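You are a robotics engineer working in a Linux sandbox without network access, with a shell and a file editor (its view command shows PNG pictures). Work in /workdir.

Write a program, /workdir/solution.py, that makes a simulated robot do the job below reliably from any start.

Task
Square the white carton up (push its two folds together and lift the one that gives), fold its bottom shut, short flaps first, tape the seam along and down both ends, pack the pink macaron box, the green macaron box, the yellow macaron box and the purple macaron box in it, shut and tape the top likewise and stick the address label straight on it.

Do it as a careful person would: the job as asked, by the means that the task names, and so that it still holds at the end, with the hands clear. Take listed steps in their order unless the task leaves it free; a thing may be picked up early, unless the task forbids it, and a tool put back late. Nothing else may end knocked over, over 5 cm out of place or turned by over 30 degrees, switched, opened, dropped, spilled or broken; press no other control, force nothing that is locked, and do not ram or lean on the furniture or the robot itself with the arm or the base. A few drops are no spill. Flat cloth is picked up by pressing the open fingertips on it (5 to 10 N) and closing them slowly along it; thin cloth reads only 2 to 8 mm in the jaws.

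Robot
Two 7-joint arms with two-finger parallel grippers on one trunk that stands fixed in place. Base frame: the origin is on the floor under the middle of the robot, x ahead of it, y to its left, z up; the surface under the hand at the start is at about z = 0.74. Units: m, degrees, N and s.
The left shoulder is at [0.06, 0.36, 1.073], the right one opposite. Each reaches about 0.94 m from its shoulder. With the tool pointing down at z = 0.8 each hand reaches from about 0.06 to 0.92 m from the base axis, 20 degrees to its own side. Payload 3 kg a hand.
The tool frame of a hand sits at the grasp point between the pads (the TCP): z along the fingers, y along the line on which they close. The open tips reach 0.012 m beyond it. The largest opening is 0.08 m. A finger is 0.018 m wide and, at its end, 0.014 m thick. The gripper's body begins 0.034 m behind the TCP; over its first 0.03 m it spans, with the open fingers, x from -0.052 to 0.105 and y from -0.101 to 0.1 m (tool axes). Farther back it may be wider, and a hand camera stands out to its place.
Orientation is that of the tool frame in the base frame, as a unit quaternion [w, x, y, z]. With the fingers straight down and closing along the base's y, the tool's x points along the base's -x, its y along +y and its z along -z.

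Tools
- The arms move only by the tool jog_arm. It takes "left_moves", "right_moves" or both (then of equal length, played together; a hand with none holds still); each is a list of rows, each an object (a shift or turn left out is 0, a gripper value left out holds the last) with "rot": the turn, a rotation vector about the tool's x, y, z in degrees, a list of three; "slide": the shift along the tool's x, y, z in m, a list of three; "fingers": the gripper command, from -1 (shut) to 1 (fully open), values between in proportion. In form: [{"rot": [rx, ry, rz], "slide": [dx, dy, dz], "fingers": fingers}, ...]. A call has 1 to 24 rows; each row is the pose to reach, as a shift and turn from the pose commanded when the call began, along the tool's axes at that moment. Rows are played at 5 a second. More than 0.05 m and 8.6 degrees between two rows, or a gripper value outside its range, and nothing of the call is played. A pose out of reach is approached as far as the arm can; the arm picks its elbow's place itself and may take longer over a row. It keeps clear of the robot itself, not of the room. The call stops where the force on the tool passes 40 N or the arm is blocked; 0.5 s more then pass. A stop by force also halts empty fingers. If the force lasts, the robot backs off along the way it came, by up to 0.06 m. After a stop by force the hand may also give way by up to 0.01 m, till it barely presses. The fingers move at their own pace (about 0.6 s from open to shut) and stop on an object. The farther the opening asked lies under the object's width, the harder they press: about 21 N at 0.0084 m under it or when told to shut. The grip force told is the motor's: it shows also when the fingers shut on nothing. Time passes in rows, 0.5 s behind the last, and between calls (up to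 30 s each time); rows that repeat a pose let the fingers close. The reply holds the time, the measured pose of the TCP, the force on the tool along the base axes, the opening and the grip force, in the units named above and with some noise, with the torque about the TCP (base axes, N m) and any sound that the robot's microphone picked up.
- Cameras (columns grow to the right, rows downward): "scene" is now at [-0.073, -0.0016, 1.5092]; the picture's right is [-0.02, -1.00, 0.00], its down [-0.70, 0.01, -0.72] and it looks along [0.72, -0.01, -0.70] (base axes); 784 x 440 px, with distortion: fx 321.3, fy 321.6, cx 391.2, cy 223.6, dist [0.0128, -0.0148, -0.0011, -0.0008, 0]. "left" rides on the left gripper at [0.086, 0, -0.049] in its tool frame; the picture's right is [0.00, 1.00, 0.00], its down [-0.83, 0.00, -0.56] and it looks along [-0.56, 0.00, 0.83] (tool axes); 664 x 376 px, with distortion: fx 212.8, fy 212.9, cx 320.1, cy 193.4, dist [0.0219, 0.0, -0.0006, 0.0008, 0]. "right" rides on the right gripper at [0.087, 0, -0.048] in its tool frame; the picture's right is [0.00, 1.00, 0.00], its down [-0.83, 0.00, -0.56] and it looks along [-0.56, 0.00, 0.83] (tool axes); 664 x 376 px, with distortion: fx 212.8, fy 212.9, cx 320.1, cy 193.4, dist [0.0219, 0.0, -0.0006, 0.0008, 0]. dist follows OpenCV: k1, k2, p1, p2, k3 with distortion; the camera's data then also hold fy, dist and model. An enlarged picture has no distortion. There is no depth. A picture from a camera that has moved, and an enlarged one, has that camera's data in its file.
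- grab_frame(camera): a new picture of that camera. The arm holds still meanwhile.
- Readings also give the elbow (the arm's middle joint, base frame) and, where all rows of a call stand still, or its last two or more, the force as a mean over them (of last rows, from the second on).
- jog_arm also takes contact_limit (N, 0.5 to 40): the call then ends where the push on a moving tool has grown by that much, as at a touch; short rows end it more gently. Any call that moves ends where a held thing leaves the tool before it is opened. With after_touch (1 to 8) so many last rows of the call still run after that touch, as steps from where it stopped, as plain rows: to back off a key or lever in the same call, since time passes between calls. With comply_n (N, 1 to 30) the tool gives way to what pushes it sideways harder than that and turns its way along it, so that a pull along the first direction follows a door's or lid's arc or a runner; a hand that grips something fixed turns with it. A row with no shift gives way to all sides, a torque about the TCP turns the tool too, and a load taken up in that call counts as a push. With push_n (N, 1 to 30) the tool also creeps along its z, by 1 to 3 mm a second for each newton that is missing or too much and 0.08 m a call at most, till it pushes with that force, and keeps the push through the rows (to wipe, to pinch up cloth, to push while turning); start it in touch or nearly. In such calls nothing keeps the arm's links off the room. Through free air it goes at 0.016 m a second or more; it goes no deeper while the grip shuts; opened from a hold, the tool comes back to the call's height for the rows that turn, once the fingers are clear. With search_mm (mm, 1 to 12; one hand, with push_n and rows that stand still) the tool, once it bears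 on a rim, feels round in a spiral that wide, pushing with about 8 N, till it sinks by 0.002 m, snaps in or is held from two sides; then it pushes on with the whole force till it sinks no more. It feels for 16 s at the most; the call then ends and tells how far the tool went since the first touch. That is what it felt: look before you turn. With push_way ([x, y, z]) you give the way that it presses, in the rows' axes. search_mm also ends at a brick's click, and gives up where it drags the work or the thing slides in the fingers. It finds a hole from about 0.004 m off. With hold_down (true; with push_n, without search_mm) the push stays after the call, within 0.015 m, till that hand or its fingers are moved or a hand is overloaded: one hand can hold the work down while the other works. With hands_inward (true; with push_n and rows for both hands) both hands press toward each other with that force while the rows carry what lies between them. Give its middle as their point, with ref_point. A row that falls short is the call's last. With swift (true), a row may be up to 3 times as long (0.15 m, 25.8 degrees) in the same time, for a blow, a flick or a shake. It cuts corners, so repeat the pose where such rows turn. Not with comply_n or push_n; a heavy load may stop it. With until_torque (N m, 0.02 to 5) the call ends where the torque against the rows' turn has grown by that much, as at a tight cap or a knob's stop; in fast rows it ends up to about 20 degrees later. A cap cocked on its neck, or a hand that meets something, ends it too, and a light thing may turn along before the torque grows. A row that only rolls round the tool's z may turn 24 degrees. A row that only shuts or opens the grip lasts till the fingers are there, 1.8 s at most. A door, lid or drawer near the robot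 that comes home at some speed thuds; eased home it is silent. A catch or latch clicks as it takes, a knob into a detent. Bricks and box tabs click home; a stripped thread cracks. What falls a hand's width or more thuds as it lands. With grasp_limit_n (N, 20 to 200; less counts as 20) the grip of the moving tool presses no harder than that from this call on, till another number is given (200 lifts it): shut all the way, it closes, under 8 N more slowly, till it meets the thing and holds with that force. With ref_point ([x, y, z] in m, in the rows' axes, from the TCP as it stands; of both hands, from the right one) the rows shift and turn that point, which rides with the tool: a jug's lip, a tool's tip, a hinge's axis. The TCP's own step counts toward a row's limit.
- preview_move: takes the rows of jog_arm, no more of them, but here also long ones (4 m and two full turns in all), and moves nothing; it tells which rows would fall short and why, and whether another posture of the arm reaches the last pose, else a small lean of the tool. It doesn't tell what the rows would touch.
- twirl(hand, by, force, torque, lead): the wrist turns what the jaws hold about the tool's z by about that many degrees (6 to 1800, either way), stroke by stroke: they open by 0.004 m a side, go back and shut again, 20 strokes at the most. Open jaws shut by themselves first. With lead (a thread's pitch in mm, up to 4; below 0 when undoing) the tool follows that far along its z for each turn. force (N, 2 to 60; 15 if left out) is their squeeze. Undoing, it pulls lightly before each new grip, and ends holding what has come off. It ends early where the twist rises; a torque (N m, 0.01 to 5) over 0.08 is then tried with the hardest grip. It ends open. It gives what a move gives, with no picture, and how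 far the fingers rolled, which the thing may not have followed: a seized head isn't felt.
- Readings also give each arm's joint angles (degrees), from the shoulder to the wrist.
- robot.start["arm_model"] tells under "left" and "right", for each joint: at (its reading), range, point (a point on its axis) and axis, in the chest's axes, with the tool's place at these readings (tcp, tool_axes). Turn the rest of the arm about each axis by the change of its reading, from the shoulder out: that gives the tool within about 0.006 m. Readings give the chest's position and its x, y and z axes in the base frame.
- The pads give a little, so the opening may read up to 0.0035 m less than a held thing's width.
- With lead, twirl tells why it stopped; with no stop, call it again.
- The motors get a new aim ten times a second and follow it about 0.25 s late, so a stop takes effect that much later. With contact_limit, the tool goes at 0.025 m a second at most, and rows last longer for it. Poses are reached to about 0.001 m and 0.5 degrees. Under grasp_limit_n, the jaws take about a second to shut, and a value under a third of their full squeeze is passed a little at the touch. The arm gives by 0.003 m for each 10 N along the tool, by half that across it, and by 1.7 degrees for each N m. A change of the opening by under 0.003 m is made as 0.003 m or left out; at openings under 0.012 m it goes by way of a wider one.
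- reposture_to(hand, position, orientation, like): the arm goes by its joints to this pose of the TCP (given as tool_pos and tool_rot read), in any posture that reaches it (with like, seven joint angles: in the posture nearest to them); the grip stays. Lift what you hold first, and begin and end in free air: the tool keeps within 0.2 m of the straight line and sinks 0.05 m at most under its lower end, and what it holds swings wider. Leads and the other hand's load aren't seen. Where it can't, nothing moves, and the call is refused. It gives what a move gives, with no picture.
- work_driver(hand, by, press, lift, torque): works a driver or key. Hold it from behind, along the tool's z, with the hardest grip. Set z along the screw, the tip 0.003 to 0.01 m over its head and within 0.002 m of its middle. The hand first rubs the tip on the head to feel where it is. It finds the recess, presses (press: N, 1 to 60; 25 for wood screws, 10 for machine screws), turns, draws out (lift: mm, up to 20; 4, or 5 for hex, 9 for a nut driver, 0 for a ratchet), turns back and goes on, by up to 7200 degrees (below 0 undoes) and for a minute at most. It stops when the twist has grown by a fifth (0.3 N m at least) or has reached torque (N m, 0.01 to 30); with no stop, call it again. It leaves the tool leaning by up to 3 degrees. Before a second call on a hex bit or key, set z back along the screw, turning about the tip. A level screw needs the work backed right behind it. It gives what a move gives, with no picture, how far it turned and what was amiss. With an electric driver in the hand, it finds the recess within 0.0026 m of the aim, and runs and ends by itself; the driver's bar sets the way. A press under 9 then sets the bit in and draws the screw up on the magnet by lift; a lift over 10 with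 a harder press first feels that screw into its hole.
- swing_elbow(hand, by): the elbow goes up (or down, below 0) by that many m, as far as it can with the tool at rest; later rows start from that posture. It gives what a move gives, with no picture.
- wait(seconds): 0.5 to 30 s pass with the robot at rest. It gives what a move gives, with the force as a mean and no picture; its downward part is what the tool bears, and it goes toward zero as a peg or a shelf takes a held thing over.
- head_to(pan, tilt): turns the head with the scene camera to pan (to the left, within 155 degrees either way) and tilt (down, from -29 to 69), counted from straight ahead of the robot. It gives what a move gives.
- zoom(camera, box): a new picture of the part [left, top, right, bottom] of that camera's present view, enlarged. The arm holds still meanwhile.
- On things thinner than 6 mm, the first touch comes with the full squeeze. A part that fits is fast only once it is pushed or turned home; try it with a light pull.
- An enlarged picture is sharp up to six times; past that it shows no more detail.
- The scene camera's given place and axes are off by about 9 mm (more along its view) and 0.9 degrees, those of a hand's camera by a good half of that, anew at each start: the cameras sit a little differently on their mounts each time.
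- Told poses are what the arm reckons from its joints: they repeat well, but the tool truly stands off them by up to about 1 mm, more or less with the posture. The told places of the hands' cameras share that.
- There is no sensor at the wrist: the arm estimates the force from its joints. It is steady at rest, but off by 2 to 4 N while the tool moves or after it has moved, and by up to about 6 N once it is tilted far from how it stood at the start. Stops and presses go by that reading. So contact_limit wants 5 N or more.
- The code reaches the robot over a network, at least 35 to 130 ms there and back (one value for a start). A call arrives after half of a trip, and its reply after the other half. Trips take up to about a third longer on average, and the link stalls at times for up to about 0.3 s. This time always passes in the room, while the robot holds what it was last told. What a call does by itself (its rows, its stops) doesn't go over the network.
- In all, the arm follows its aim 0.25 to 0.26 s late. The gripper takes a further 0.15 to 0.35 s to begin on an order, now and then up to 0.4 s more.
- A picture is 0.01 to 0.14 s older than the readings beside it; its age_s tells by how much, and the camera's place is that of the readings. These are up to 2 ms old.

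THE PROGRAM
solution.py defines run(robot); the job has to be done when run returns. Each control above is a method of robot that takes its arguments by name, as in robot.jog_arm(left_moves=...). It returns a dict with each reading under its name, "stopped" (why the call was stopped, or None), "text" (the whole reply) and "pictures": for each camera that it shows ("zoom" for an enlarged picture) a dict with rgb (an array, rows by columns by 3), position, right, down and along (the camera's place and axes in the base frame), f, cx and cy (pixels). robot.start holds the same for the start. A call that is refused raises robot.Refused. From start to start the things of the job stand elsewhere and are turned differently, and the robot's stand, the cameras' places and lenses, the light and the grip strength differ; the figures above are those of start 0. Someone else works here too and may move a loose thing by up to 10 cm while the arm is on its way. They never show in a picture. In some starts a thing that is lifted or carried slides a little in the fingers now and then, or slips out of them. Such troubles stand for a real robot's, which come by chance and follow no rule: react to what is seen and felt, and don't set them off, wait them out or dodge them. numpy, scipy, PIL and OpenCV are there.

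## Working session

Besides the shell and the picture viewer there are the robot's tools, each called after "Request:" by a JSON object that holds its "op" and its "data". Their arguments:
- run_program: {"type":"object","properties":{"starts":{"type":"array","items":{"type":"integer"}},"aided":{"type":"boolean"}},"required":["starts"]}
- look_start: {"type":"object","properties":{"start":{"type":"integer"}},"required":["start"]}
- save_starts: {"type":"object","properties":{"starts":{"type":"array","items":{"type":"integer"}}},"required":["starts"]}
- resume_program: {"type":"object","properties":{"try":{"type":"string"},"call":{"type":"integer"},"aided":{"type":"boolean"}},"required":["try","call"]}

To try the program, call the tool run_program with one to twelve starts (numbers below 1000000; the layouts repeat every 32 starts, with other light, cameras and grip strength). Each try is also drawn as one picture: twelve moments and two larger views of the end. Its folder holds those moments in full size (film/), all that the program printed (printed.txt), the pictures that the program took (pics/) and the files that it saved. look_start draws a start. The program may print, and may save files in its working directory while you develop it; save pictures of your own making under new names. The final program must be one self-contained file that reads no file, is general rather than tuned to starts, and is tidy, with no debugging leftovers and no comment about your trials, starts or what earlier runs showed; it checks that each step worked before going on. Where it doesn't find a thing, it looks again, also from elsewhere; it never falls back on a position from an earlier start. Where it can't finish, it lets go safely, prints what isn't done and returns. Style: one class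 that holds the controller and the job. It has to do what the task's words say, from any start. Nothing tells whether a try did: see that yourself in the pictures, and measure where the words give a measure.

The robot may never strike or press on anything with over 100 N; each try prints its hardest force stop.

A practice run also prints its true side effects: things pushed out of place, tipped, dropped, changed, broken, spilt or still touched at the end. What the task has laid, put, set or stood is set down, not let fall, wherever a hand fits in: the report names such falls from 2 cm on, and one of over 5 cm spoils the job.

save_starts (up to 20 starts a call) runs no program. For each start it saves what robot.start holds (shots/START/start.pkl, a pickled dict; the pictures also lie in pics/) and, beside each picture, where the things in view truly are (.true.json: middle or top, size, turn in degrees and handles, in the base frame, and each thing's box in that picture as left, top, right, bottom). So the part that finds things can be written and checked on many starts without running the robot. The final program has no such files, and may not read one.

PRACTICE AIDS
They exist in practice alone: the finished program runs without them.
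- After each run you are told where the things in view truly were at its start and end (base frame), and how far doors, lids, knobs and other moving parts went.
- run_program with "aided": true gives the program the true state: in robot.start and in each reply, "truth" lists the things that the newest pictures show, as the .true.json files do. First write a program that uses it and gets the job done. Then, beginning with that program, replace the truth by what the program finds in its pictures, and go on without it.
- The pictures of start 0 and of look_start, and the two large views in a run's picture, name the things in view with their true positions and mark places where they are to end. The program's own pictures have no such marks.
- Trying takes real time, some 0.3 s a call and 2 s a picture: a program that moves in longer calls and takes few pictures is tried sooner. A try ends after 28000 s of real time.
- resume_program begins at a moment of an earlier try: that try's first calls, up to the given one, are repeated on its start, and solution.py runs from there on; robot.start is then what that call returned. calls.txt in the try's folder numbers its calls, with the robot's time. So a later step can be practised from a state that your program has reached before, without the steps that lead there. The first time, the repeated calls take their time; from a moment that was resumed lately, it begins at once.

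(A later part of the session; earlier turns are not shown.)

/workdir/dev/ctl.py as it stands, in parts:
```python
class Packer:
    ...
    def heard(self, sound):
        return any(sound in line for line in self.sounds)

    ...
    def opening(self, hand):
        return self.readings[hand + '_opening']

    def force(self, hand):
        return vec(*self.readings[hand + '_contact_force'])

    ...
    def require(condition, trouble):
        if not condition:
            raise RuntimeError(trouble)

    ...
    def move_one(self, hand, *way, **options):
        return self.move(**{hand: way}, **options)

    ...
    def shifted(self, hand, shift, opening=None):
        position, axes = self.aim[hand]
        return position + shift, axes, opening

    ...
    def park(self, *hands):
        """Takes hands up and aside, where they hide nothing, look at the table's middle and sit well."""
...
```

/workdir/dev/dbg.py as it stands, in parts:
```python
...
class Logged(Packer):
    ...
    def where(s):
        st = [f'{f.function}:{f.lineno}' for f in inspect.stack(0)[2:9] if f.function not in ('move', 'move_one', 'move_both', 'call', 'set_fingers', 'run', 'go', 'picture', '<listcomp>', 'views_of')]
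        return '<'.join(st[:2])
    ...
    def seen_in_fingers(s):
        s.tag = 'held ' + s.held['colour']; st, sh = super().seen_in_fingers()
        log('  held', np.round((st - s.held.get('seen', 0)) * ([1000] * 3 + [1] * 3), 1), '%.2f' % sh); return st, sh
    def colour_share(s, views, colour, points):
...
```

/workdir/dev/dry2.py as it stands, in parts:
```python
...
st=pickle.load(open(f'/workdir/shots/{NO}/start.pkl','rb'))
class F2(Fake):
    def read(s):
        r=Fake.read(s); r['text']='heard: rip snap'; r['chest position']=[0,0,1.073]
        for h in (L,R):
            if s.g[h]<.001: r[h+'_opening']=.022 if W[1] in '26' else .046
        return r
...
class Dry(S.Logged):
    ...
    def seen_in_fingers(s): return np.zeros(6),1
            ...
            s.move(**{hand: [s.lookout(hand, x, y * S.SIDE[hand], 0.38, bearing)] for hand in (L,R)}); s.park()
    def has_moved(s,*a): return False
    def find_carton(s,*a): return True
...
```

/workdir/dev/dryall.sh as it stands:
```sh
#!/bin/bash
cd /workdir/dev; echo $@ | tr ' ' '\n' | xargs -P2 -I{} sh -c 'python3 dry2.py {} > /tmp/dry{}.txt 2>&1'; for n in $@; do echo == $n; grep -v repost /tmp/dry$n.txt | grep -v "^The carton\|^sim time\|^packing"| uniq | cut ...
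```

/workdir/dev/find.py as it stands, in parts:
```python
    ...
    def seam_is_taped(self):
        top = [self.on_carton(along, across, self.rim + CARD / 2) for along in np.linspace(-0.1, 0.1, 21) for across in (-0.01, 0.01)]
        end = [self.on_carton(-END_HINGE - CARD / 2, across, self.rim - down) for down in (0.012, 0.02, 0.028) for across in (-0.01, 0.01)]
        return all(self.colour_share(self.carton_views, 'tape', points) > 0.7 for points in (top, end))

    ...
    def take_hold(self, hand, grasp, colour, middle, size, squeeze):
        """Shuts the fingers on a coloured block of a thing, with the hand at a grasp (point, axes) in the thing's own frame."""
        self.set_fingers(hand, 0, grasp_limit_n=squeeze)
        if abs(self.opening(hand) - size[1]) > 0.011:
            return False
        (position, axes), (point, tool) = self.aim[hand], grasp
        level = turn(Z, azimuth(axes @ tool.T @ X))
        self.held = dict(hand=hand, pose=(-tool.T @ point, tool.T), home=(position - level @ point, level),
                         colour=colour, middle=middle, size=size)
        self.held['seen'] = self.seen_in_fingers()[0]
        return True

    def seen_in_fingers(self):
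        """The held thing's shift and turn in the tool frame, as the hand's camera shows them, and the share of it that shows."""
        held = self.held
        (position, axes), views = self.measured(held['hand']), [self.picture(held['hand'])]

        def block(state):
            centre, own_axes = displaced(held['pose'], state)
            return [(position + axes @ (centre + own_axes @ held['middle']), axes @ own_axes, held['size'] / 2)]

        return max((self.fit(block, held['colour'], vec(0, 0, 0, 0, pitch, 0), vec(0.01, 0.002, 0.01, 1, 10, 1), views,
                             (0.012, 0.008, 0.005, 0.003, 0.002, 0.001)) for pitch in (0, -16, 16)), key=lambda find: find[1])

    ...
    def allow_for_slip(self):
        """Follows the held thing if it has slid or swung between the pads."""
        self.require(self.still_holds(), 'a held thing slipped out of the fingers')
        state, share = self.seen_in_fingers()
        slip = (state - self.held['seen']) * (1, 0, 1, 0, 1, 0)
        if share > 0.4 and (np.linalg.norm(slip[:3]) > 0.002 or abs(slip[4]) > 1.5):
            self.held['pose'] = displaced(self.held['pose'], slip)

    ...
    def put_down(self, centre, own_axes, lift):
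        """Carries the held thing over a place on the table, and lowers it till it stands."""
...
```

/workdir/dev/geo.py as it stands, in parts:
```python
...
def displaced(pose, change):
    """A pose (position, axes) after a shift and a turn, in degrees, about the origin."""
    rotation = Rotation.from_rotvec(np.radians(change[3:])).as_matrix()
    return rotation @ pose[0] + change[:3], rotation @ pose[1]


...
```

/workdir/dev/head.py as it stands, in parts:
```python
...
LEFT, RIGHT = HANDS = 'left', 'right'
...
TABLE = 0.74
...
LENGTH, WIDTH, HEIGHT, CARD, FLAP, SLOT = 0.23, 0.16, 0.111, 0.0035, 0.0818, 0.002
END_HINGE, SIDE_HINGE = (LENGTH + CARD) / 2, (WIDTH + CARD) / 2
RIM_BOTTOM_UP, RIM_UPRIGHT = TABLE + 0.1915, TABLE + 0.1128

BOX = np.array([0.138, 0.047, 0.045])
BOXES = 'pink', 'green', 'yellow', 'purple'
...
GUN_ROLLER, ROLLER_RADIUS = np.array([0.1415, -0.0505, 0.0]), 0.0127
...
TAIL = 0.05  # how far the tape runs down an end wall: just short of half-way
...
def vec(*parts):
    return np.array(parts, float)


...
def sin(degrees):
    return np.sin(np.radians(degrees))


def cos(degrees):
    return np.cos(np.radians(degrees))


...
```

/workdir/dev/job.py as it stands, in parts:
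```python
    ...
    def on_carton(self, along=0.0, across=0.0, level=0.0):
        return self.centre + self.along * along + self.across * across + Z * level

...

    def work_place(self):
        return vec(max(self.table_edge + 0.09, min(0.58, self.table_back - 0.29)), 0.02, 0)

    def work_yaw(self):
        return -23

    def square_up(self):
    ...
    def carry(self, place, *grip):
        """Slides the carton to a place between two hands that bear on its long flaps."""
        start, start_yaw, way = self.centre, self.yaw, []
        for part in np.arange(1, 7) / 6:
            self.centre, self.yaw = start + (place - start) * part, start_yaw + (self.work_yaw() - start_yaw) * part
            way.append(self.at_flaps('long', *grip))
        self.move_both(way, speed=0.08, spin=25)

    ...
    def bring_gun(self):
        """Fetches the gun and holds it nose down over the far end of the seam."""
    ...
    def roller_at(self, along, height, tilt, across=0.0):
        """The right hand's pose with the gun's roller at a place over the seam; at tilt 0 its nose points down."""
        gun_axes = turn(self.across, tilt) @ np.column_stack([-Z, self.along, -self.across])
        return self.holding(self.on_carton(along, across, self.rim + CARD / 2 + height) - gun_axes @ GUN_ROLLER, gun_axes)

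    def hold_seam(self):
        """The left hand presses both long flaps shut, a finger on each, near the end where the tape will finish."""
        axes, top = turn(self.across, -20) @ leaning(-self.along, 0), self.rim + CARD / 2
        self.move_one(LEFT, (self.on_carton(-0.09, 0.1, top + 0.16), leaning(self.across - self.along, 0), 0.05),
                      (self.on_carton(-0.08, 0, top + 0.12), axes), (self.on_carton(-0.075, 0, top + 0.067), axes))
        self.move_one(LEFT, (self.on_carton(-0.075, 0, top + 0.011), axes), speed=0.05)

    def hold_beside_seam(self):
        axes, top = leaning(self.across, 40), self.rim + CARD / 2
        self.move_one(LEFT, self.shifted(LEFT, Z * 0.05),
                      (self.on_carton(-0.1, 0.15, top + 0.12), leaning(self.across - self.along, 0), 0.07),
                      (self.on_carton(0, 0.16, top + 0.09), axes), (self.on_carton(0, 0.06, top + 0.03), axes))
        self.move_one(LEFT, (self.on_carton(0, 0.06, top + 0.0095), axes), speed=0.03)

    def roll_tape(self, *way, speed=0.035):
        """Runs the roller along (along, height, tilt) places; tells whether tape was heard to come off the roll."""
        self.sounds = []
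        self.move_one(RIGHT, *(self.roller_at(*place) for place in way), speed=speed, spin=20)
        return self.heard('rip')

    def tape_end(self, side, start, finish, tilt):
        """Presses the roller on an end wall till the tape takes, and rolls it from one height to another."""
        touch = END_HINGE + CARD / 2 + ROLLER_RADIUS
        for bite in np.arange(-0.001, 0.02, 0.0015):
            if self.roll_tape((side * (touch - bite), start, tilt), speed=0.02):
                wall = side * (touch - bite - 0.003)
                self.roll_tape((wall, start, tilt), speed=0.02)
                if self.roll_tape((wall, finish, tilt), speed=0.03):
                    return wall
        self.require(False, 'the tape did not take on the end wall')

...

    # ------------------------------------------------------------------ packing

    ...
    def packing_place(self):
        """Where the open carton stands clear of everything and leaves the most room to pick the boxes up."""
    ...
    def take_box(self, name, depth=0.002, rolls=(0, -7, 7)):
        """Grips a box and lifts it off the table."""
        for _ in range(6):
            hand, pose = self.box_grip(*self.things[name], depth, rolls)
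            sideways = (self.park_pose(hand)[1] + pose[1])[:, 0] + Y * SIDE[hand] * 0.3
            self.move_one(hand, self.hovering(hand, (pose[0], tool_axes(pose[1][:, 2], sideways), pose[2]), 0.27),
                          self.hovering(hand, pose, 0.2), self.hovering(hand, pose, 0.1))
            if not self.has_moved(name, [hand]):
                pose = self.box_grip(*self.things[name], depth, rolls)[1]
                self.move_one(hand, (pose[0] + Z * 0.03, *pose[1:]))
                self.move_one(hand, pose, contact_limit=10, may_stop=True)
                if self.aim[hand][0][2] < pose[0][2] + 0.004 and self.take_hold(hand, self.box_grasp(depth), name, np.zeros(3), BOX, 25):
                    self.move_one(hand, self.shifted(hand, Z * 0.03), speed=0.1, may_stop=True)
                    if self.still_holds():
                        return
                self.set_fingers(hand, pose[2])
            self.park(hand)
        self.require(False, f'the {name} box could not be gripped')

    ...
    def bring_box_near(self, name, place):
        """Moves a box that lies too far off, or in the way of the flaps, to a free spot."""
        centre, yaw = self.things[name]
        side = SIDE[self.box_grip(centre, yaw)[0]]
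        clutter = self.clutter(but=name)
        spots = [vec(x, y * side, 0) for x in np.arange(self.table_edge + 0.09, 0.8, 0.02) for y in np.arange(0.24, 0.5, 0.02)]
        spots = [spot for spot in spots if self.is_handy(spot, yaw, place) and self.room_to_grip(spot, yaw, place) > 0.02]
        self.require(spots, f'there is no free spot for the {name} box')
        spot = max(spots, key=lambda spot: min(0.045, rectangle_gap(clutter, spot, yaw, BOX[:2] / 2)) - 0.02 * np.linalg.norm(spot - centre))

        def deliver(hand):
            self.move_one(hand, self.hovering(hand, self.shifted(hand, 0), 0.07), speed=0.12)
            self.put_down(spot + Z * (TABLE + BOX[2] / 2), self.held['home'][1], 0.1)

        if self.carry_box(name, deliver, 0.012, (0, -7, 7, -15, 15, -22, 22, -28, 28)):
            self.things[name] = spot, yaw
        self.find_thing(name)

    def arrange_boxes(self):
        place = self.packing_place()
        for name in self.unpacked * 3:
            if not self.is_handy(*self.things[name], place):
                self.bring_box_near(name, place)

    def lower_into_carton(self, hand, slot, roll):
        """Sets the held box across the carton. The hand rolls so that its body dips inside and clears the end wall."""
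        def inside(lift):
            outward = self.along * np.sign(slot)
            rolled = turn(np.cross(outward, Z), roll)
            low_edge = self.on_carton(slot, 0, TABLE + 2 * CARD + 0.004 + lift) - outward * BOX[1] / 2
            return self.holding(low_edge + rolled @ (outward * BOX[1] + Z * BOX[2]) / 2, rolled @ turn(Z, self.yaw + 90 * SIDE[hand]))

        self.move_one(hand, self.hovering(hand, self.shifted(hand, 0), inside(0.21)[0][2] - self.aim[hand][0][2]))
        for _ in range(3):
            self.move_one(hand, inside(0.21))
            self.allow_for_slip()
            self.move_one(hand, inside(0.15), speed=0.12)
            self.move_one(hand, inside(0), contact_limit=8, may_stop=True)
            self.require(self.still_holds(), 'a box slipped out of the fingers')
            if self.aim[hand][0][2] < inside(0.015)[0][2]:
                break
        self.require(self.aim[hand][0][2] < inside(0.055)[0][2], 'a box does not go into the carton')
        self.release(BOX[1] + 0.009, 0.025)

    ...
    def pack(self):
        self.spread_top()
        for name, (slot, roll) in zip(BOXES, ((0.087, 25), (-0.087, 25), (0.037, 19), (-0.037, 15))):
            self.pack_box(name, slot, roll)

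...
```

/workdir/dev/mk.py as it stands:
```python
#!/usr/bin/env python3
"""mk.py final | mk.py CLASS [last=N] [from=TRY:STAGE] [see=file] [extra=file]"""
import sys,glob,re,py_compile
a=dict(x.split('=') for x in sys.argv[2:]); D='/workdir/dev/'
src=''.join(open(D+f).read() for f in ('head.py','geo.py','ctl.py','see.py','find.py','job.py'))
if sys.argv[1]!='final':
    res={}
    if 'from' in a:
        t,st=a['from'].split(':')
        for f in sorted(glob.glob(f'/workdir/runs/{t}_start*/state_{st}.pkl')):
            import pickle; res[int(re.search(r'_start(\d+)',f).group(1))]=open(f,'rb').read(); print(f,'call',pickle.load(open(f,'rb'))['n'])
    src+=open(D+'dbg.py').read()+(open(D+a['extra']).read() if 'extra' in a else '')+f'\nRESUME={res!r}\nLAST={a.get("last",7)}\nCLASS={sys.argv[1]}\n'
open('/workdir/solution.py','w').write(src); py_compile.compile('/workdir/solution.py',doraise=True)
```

```bash
cd /workdir/dev
python3 - <<'EOF'
import re
j=open('job.py').read()
a=j.index("    def tape_end(self"); b=j.index("    # ------------------------------------------------------------------ packing")
new='''    def feel_for_carton(self, place, way, force):
        """Steps the roller on from a free place till it presses with a force or begins to pry the grip; tells where."""
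        place, outward, snug, felt = vec(*place), -(self.along * way[0] + Z * way[1]), self.opening(RIGHT), []
        self.roll_tape(place)
        for _ in range(20):
            place[:2] += 0.0015 * vec(*way)
            self.roll_tape(place, speed=0.02)
            felt.append(self.force(RIGHT) @ outward)
            if felt[-1] - np.median(felt[:3]) > force or self.opening(RIGHT) > snug + 0.0004:
                return place
        self.require(False, 'the roller does not meet the carton')

    def tape_end(self, side, start, finish, tilt):
        """Presses the roller on an end wall and rolls it from one height to another, till tape has run there."""
        clear = side * (END_HINGE + CARD / 2 + ROLLER_RADIUS + 0.01)
        for extra in (0, 0.002, 0.004):
            wall = self.feel_for_carton((clear, start, tilt), (-side, 0), 5.5)[0] - side * extra
            if self.roll_tape((wall, start, tilt), (wall, finish, tilt), speed=0.025):
                return wall
            self.roll_tape((clear, finish, tilt))
        self.require(False, 'the tape did not take on the end wall')

    def round_corner(self, side, angles, tilts):
        """Carries the roller round an end of the seam, clear of it; angle 0 is on the wall and 90 on top."""
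        radius = ROLLER_RADIUS + 0.007
        self.roll_tape(*[(side * (END_HINGE + CARD / 2 + radius * cos(angle)), radius * sin(angle) - 0.002 * cos(angle), tilt)
                         for angle, tilt in zip(np.linspace(*angles, 5), np.linspace(*tilts, 5))])

    def tape_seam(self):
        """Lays one strip up the far end, along the seam and down the near end, and cuts it there.

        On the walls the gun points as straight at them as there is room for: a side load on its nose pries the grip open.
        """
        end, near_tilt = END_HINGE + CARD / 2, -86
        self.hold_seam()
        self.find_carton(90, 90, [RIGHT])
        far_tilt = np.interp(self.table_back - self.centre[0] + 0.5 * (self.rim - RIM_UPRIGHT), [0.29, 0.312], [50, 60])
        self.bring_gun()
        self.move_one(RIGHT, self.roller_at(end + 0.027, 0.01, far_tilt), self.roller_at(end + 0.023, -TAIL, far_tilt), speed=0.08, spin=30)
        self.tape_end(1, -TAIL, -0.004, far_tilt)
        self.round_corner(1, (0, 90), (far_tilt, 5))
        self.allow_for_slip()
        low = self.feel_for_carton((end - 0.006, ROLLER_RADIUS + 0.007, 3), (0, -1), 8)[1]
        self.require(self.roll_tape((0.03, low, -5)), 'no tape ran along the seam')
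        self.hold_beside_seam()
        self.require(self.roll_tape((-0.09, low + 0.0005, -12), (0.003 - end, low + 0.0015, -18), speed=0.04), 'no tape ran along the seam')
        self.round_corner(-1, (90, 0), (-20, near_tilt))
        self.cut_tape(self.tape_end(-1, -0.008, -TAIL, near_tilt))
        self.move_one(RIGHT, self.roller_at(-end - 0.04, -TAIL, -40), self.roller_at(-end - 0.05, 0.04, -20), speed=0.1)
        self.move_one(RIGHT, self.roller_at(-0.05, 0.08, 0, -0.1))
        self.put_down(*self.held['home'], 0.25)
        self.move_one(LEFT, self.shifted(LEFT, Z * 0.06 + self.across * 0.06))
        self.park()
        self.require(self.find_carton(90, 90) and self.seam_is_taped(), 'the tape does not hold the seam')

    def cut_tape(self, wall):
        """Rocks the gun forward, with its roller on the near wall, till the blade has gone through the tape."""
        for attempt in range(3):
            if attempt:
                wall = self.feel_for_carton((wall - 0.008, -TAIL, -52), (1, 0), 1.5 + attempt)[0] + 0.002
            for tilt in (-55, -47, -43, -40, -37, -34):
                self.roll_tape((wall - 0.002, -TAIL, tilt))
                if self.heard('snap'):
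                    return
        self.require(False, 'the tape was not cut')

'''
j=j[:a]+new+j[b:]
j=j.replace("self.table_back - 0.29))","self.table_back - 0.315))")
j=j.replace("0.012, (0, -7, 7, -15","0.007, (0, -7, 7, -15").replace("pose[0][2] + 0.004 and","pose[0][2] + 0.006 and")
open('job.py','w').write(j)
f=open('find.py').read()
f=f.replace("        self.held['seen'] = self.seen_in_fingers()[0]\n","")
f=f.replace("vec(0.01, 0.002, 0.01, 1, 10, 1)","vec(1e-5, 0.002, 0.01, 1, 10, 1)")
f=f.replace('''        slip = (state - self.held['seen']) * (1, 0, 1, 0, 1, 0)
        if share > 0.4 and (np.linalg.norm(slip[:3]) > 0.002 or abs(slip[4]) > 1.5):
            self.held['pose'] = displaced(self.held['pose'], slip)''','''        if share > 0.4 and (abs(state[2]) > 0.005 or abs(state[4]) > 4.5):
            self.held['pose'] = displaced(self.held['pose'], state * (0, 0, 1, 0, 1, 0))''')
open('find.py','w').write(f)
d=open('dry2.py').read()
d=d.replace("    def has_moved(s,*a)","    def feel_for_carton(s,place,way,force):\n        p=S.vec(*place); s.roll_tape(p); p[:2]+=.012*S.vec(*way); s.roll_tape(p); return p\n    def has_moved(s,*a)")
open('dry2.py','w').write(d)
EOF
./mk.py Logged; ./dryall.sh 0 2 4 9 10 13 14 5; grep -E "lower_into|release|purple" ../runs/029_start5/log.txt | sed -E 's/ \| .*//; s/:[0-9]+//g' | sed -n '/stage 4/,$p;/lower_into/,$p' | cut -c1-150 | tail -14
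```

```text
== 0
== 2
2 roll_tape:972<round_corner:1000 !! call 84 clear (0.085, 1, 27, 0) r err 0.008 lim (0, 5) low 0.955 q[ 62 -11   3 158 164  65 -52]
2 roll_tape:972<round_corner:1000 !! call 85 clear (0.148, 0, 28, 12) r err 0.036 lim (0, 5) low 0.870 q[ 73   1  -2 157 164  69 -82]
2 roll_tape:972<feel_for_carton:43 !! call 86 clear (0.203, 0, 4, 14) r err 0.004 lim (0, 5) low 0.864 q[ 73   3  -2 157 164  70 -83]
2 roll_tape:972<feel_for_carton:43 !! call 87 clear (0.193, 1, 4, 14) r err 0.000 lim (1, 5) low 0.864 q[ 72   3  -2 157 162  70 -82]
2 roll_tape:972<tape_end:992 !! call 88 clear (0.193, 0, 4, 14) r err 0.000 lim (2, 5) low 0.822 q[ 64  11   4 155 161  77 -85]
2 roll_tape:972<cut_tape:1036 !! call 89 clear (0.155, 13, 27, 12) r err 0.000 lim (3, 5) low 0.828 q[ 54  -2   9 158 158  75 -49]
== 4
== 9
2 roll_tape:972<round_corner:1000 !! call 84 clear (0.09, 1, 27, 0) r err 0.000 lim (4, 5) low 0.955 q[ 39  -9  21 155 160  67 -47]
2 roll_tape:972<round_corner:1000 !! call 85 clear (0.15, 0, 27, 12) r err 0.000 lim (1, 5) low 0.872 q[ 44   3  21 154 163  69 -81]
2 roll_tape:972<feel_for_carton:43 !! call 86 clear (0.193, 0, 4, 14) r err 0.000 lim (1, 5) low 0.866 q[ 44   5  22 154 163  70 -82]
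2 roll_tape:972<feel_for_carton:43 !! call 87 clear (0.184, 1, 4, 14) r err 0.000 lim (2, 5) low 0.866 q[ 42   5  22 154 161  70 -81]
2 roll_tape:972<tape_end:992 !! call 88 clear (0.184, 0, 4, 14) r err 0.000 lim (3, 5) low 0.824 q[ 32  14  30 152 159  74 -87]
2 roll_tape:972<cut_tape:1036 !! call 89 clear (0.154, 13, 4, 14) r err 0.000 lim (5, 5) low 0.829 q[ 14   1  43 155 158  75 -47]
== 10
relocated purple (array([ 0.782, -0.38 ,  0.   ]), -86.0)
2 roll_tape:972<round_corner:1000 !! call 98 clear (0.14, 0, 28, 12) r err 0.000 lim (3, 5) low 0.872 q[ 34   4  29 153 161  68 -81]
2 roll_tape:972<feel_for_carton:43 !! call 99 clear (0.193, 0, 28, 12) r err 0.000 lim (3, 5) low 0.866 q[ 34   6  29 153 161  69 -82]
2 roll_tape:972<feel_for_carton:43 !! call 100 clear (0.184, 1, 4, 14) r err 0.000 lim (4, 5) low 0.866 q[ 32   6  29 153 159  69 -81]
2 roll_tape:972<tape_end:992 !! call 101 clear (0.184, 0, 4, 14) r err 0.000 lim (5, 5) low 0.824 q[ 22  17  37 151 156  73 -89]
2 tape_seam:1023<<module>:54 !! call 103 clear (0.088, 8, 27, 0) r err 0.000 lim (3, 5) low 0.931 q[ 16 -20  35 151 159  65   6]
== 13
== 14
2 roll_tape:972<round_corner:1000 !! call 85 clear (0.087, 1, 27, 0) r err 0.000 lim (3, 5) low 0.955 q[ 32 -10  29 155 161  67 -46]
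2 roll_tape:972<round_corner:1000 !! call 86 clear (0.148, 0, 27, 12) r err 0.000 lim (0, 5) low 0.872 q[ 37   3  29 154 164  69 -81]
2 roll_tape:972<feel_for_carton:43 !! call 87 clear (0.193, 0, 4, 14) r err 0.000 lim (0, 5) low 0.866 q[ 37   5  29 154 164  69 -82]
2 roll_tape:972<feel_for_carton:43 !! call 88 clear (0.184, 1, 4, 14) r err 0.000 lim (1, 5) low 0.866 q[ 35   5  29 154 162  70 -82]
2 roll_tape:972<tape_end:992 !! call 89 clear (0.184, 0, 4, 14) r err 0.000 lim (2, 5) low 0.824 q[ 24  16  37 153 159  74 -90]
2 roll_tape:972<cut_tape:1036 !! call 90 clear (0.154, 13, 4, 14) r err 0.000 lim (5, 5) low 0.829 q[  2   0  56 156 159  75 -47]
== 5
  sight purple ['right'] True 0.97 moved [0 0] err [2 0] 0
  sight purple ['right'] True 0.49 moved [-21 -59] err [ 1 -3] 4
  sight purple ['right'] True 0.97 moved [0 3] err [2 0] 0
#247 t485 take_hold<take_box R[840 -456 783] F[-2 -2 0] o46 purple[2 0 22] t0
#249 t486 take_box<carry_box R[841 -457 812] F[0 -2 -2] o46 purple[2 -1 21] t0
#250 t488 lower_into_carton<<lambda> R[841 -456 1009] F[1 2 -2] o46 purple[1 0 22] t0
#251 t492 lower_into_carton<<lambda> R[567 17 1009] F[0 1 -2] o46 purple[2 1 22] t15
#253 t493 lower_into_carton<<lambda> R[567 17 949] F[-1 2 -1] o46 purple[2 0 21] t15
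#254 t500 lower_into_carton<<lambda> R[566 18 812] F[0 1 1] o46 STOP stopped in row 4 (right hand): the force on the tool changed by as much as was as
#255 t501 release<lower_into_carton R[566 18 813] F[-2 2 3] o56 purple[-4 -7 44] t7
#256 t502 release<lower_into_carton R[574 21 835] F[2 -1 -2] o56
  share purple 0.100
#337 t677 release<put_down l F[0 -2 15] R[706 -284 770] F[-1 0 -1] o50 T[-0.1 0. -0. ] g0 gun[-2 1 -4] t0
#338 t678 release<put_down l F[1 -2 15] R[717 -282 819] F[1 1 -1] o50
```

```bash
cd /workdir/dev; python3 - <<'EOF'
j=open('job.py').read()
j=j.replace('''    def work_place(self):
        return vec(max(self.table_edge + 0.09, min(0.58, self.table_back - 0.315)), 0.02, 0)

    def work_yaw(self):
        return -23
''','''    def free_depth(self):
        """How far back there is room at the height of the carton's rim, since what stands behind leans away."""
        return self.table_back + 0.5 * (self.rim - RIM_UPRIGHT)

    def work_place(self):
        return vec(max(self.table_edge + 0.09, min(0.58, self.free_depth() - 0.315)), 0.02, 0)
''').replace("self.work_yaw()","WORK_YAW").replace("self.table_back - self.centre[0] + 0.5 * (self.rim - RIM_UPRIGHT)","self.free_depth() - self.centre[0]")
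j=j.replace("""        place = self.packing_place()
        for name in self.unpacked * 3""","""        place = self.packing_place()
        for name in self.unpacked * 3""")
open('job.py','w').write(j)
h=open('head.py').read()
h=h.replace("RIM_BOTTOM_UP, RIM_UPRIGHT = TABLE + 0.1915, TABLE + 0.1128\n","RIM_BOTTOM_UP, RIM_UPRIGHT = TABLE + 0.1915, TABLE + 0.1128\nWORK_YAW = -23  # the seam runs askew, so that the right wrist can follow it from end to end\n")
open('head.py','w').write(h)
EOF
grep -n "work_place\|packing_place" job.py; for r in 029_start5 029_start2; do grep -E "lower_into" ../runs/$r/log.txt | grep -B1 "release.*o56" | grep -v "^--"| sed -E 's/ \| .*//; s/:[0-9]+//g; s/STOP.*/STOP/' | cut -c1-110 | awk 'NR%3!=0'; done
```

```text
126:    def work_place(self):
223:        self.carry(self.work_place(), 2, True, 10)
242:        self.carry_from_within(self.work_place())
408:        self.carry_from_within(self.packing_place())
456:    def packing_place(self):
461:            return sum(rooms) + 4 * min(footing, 0.025) - 0.05 * np.linalg.norm(place - self.work_place())
463:        return max((self.work_place() + Y * shift for shift in np.arange(-0.12, 0.021, 0.01)), key=merit)
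521:        place = self.packing_place()
#191 t383 lower_into_carton<<lambda> L[640 -35 800] F[0 2 -2] o46 pink[0 1 21] t25
#192 t384 release<lower_into_carton L[640 -36 800] F[0 2 0] o56 pink[-1 1 29] t15
#209 t414 lower_into_carton<<lambda> L[518 20 801] F[0 2 -2] o46 green[0 1 22] t25
#210 t416 release<lower_into_carton L[518 20 801] F[0 2 -2] o56 green[-3 -1 35] t0
#227 t444 lower_into_carton<<lambda> R[607 -4 799] F[-1 1 1] o46 yellow[2 0 23] t19
#228 t446 release<lower_into_carton R[607 -4 799] F[0 1 1] o56 yellow[-1 -1 32] t9
#254 t500 lower_into_carton<<lambda> R[566 18 812] F[0 1 1] o46 STOP
#255 t501 release<lower_into_carton R[566 18 813] F[-2 2 3] o56 purple[-4 -7 44] t7
#195 t380 lower_into_carton<<lambda> L[571 -22 801] F[1 -2 1] o46 pink[4 0 22] t25
#196 t382 release<lower_into_carton L[570 -21 800] F[1 0 1] o56 pink[1 1 30] t16
#213 t412 lower_into_carton<<lambda> L[449 34 800] F[-1 0 -2] o46 green[5 0 22] t25
#214 t413 release<lower_into_carton L[449 34 800] F[-1 0 -1] o56 green[2 -1 29] t15
#231 t442 lower_into_carton<<lambda> R[535 14 800] F[0 2 0] o46 yellow[2 0 22] t19
#232 t443 release<lower_into_carton R[535 15 800] F[0 2 2] o56 yellow[-1 -6 35] t0
#249 t473 lower_into_carton<<lambda> R[492 33 799] F[0 0 -1] o46 purple[3 0 23] t15
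#250 t474 release<lower_into_carton R[492 34 799] F[0 -1 1] o56 purple[0 0 31] t9
```

```bash
cd /workdir/dev; python3 - <<'EOF'
j=open('job.py').read()
j=j.replace('''    def free_depth(self):
        """How far back there is room at the height of the carton's rim, since what stands behind leans away."""
        return self.table_back + 0.5 * (self.rim - RIM_UPRIGHT)

    def work_place(self):
        return vec(max(self.table_edge + 0.09, min(0.58, self.free_depth() - 0.315)), 0.02, 0)
''','''    def free_depth(self, rim):
        """How far back there is room at the height of the carton's rim, since what stands behind leans away."""
        return self.table_back + 0.5 * (rim - RIM_UPRIGHT)

    def work_place(self, rim):
        return vec(max(self.table_edge + 0.09, min(0.58, self.free_depth(rim) - 0.315)), 0.02, 0)
''')
j=j.replace("self.carry(self.work_place(),","self.carry(self.work_place(self.rim),").replace("from_within(self.work_place())","from_within(self.work_place(self.rim))").replace("self.free_depth() -","self.free_depth(self.rim) -")
j=j.replace("np.linalg.norm(place - self.work_place())","np.linalg.norm(place - middle)").replace("        return max((self.work_place() + Y * shift","        middle = self.work_place(RIM_UPRIGHT)\n        return max((middle + Y * shift")
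j=j.replace("low_edge = self.on_carton(slot, 0, TABLE + 2 * CARD + 0.004 + lift) - outward * BOX[1] / 2","low_edge = self.on_carton(slot, 0, TABLE + 2 * CARD + 0.004 + lift) - outward * (BOX[1] / 2 + 0.006 * (lift > 0.02))")
j=j.replace("self.move_one(hand, inside(0), contact_limit=8","self.move_one(hand, inside(0.03), inside(0.016), inside(0), contact_limit=8")
j=j.replace("((0.087, 25), (-0.087, 25), (0.037, 19), (-0.037, 15))","((0.088, 25), (-0.088, 25), (0.04, 19), (-0.04, 16))")
open('job.py','w').write(j)
d=open('dbg.py').read()
d=d.replace("np.round((st - s.held.get('seen', 0)) * ([1000] * 3 + [1] * 3), 1)","np.round(st[[2, 4]] * [1000, 1], 1)")
open('dbg.py','w').write(d)
EOF
./mk.py Logged; ./dryall.sh 2 10 14 | cut -c1-150 | awk 'NR%2==1'
```

```text
== 2
2 roll_tape:974<round_corner:1002 !! call 85 clear (0.149, 0, 27, 12) r err 0.000 lim (1, 5) low 0.872 q[ 49   3  16 154 163  69 -81]
2 roll_tape:974<feel_for_carton:43 !! call 87 clear (0.184, 1, 4, 14) r err 0.000 lim (1, 5) low 0.866 q[ 47   5  16 154 162  70 -81]
2 roll_tape:974<cut_tape:1038 !! call 89 clear (0.154, 13, 4, 14) r err 0.000 lim (5, 5) low 0.829 q[ 22   1  35 155 158  75 -47]
relocated purple (array([ 0.782, -0.38 ,  0.   ]), -86.0)
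2 roll_tape:974<feel_for_carton:43 !! call 99 clear (0.193, 0, 28, 12) r err 0.000 lim (3, 5) low 0.866 q[ 33   6  30 153 161  69 -82]
2 roll_tape:974<tape_end:994 !! call 101 clear (0.184, 0, 4, 14) r err 0.000 lim (5, 5) low 0.824 q[ 21  17  37 151 156  73 -89]
== 14
```

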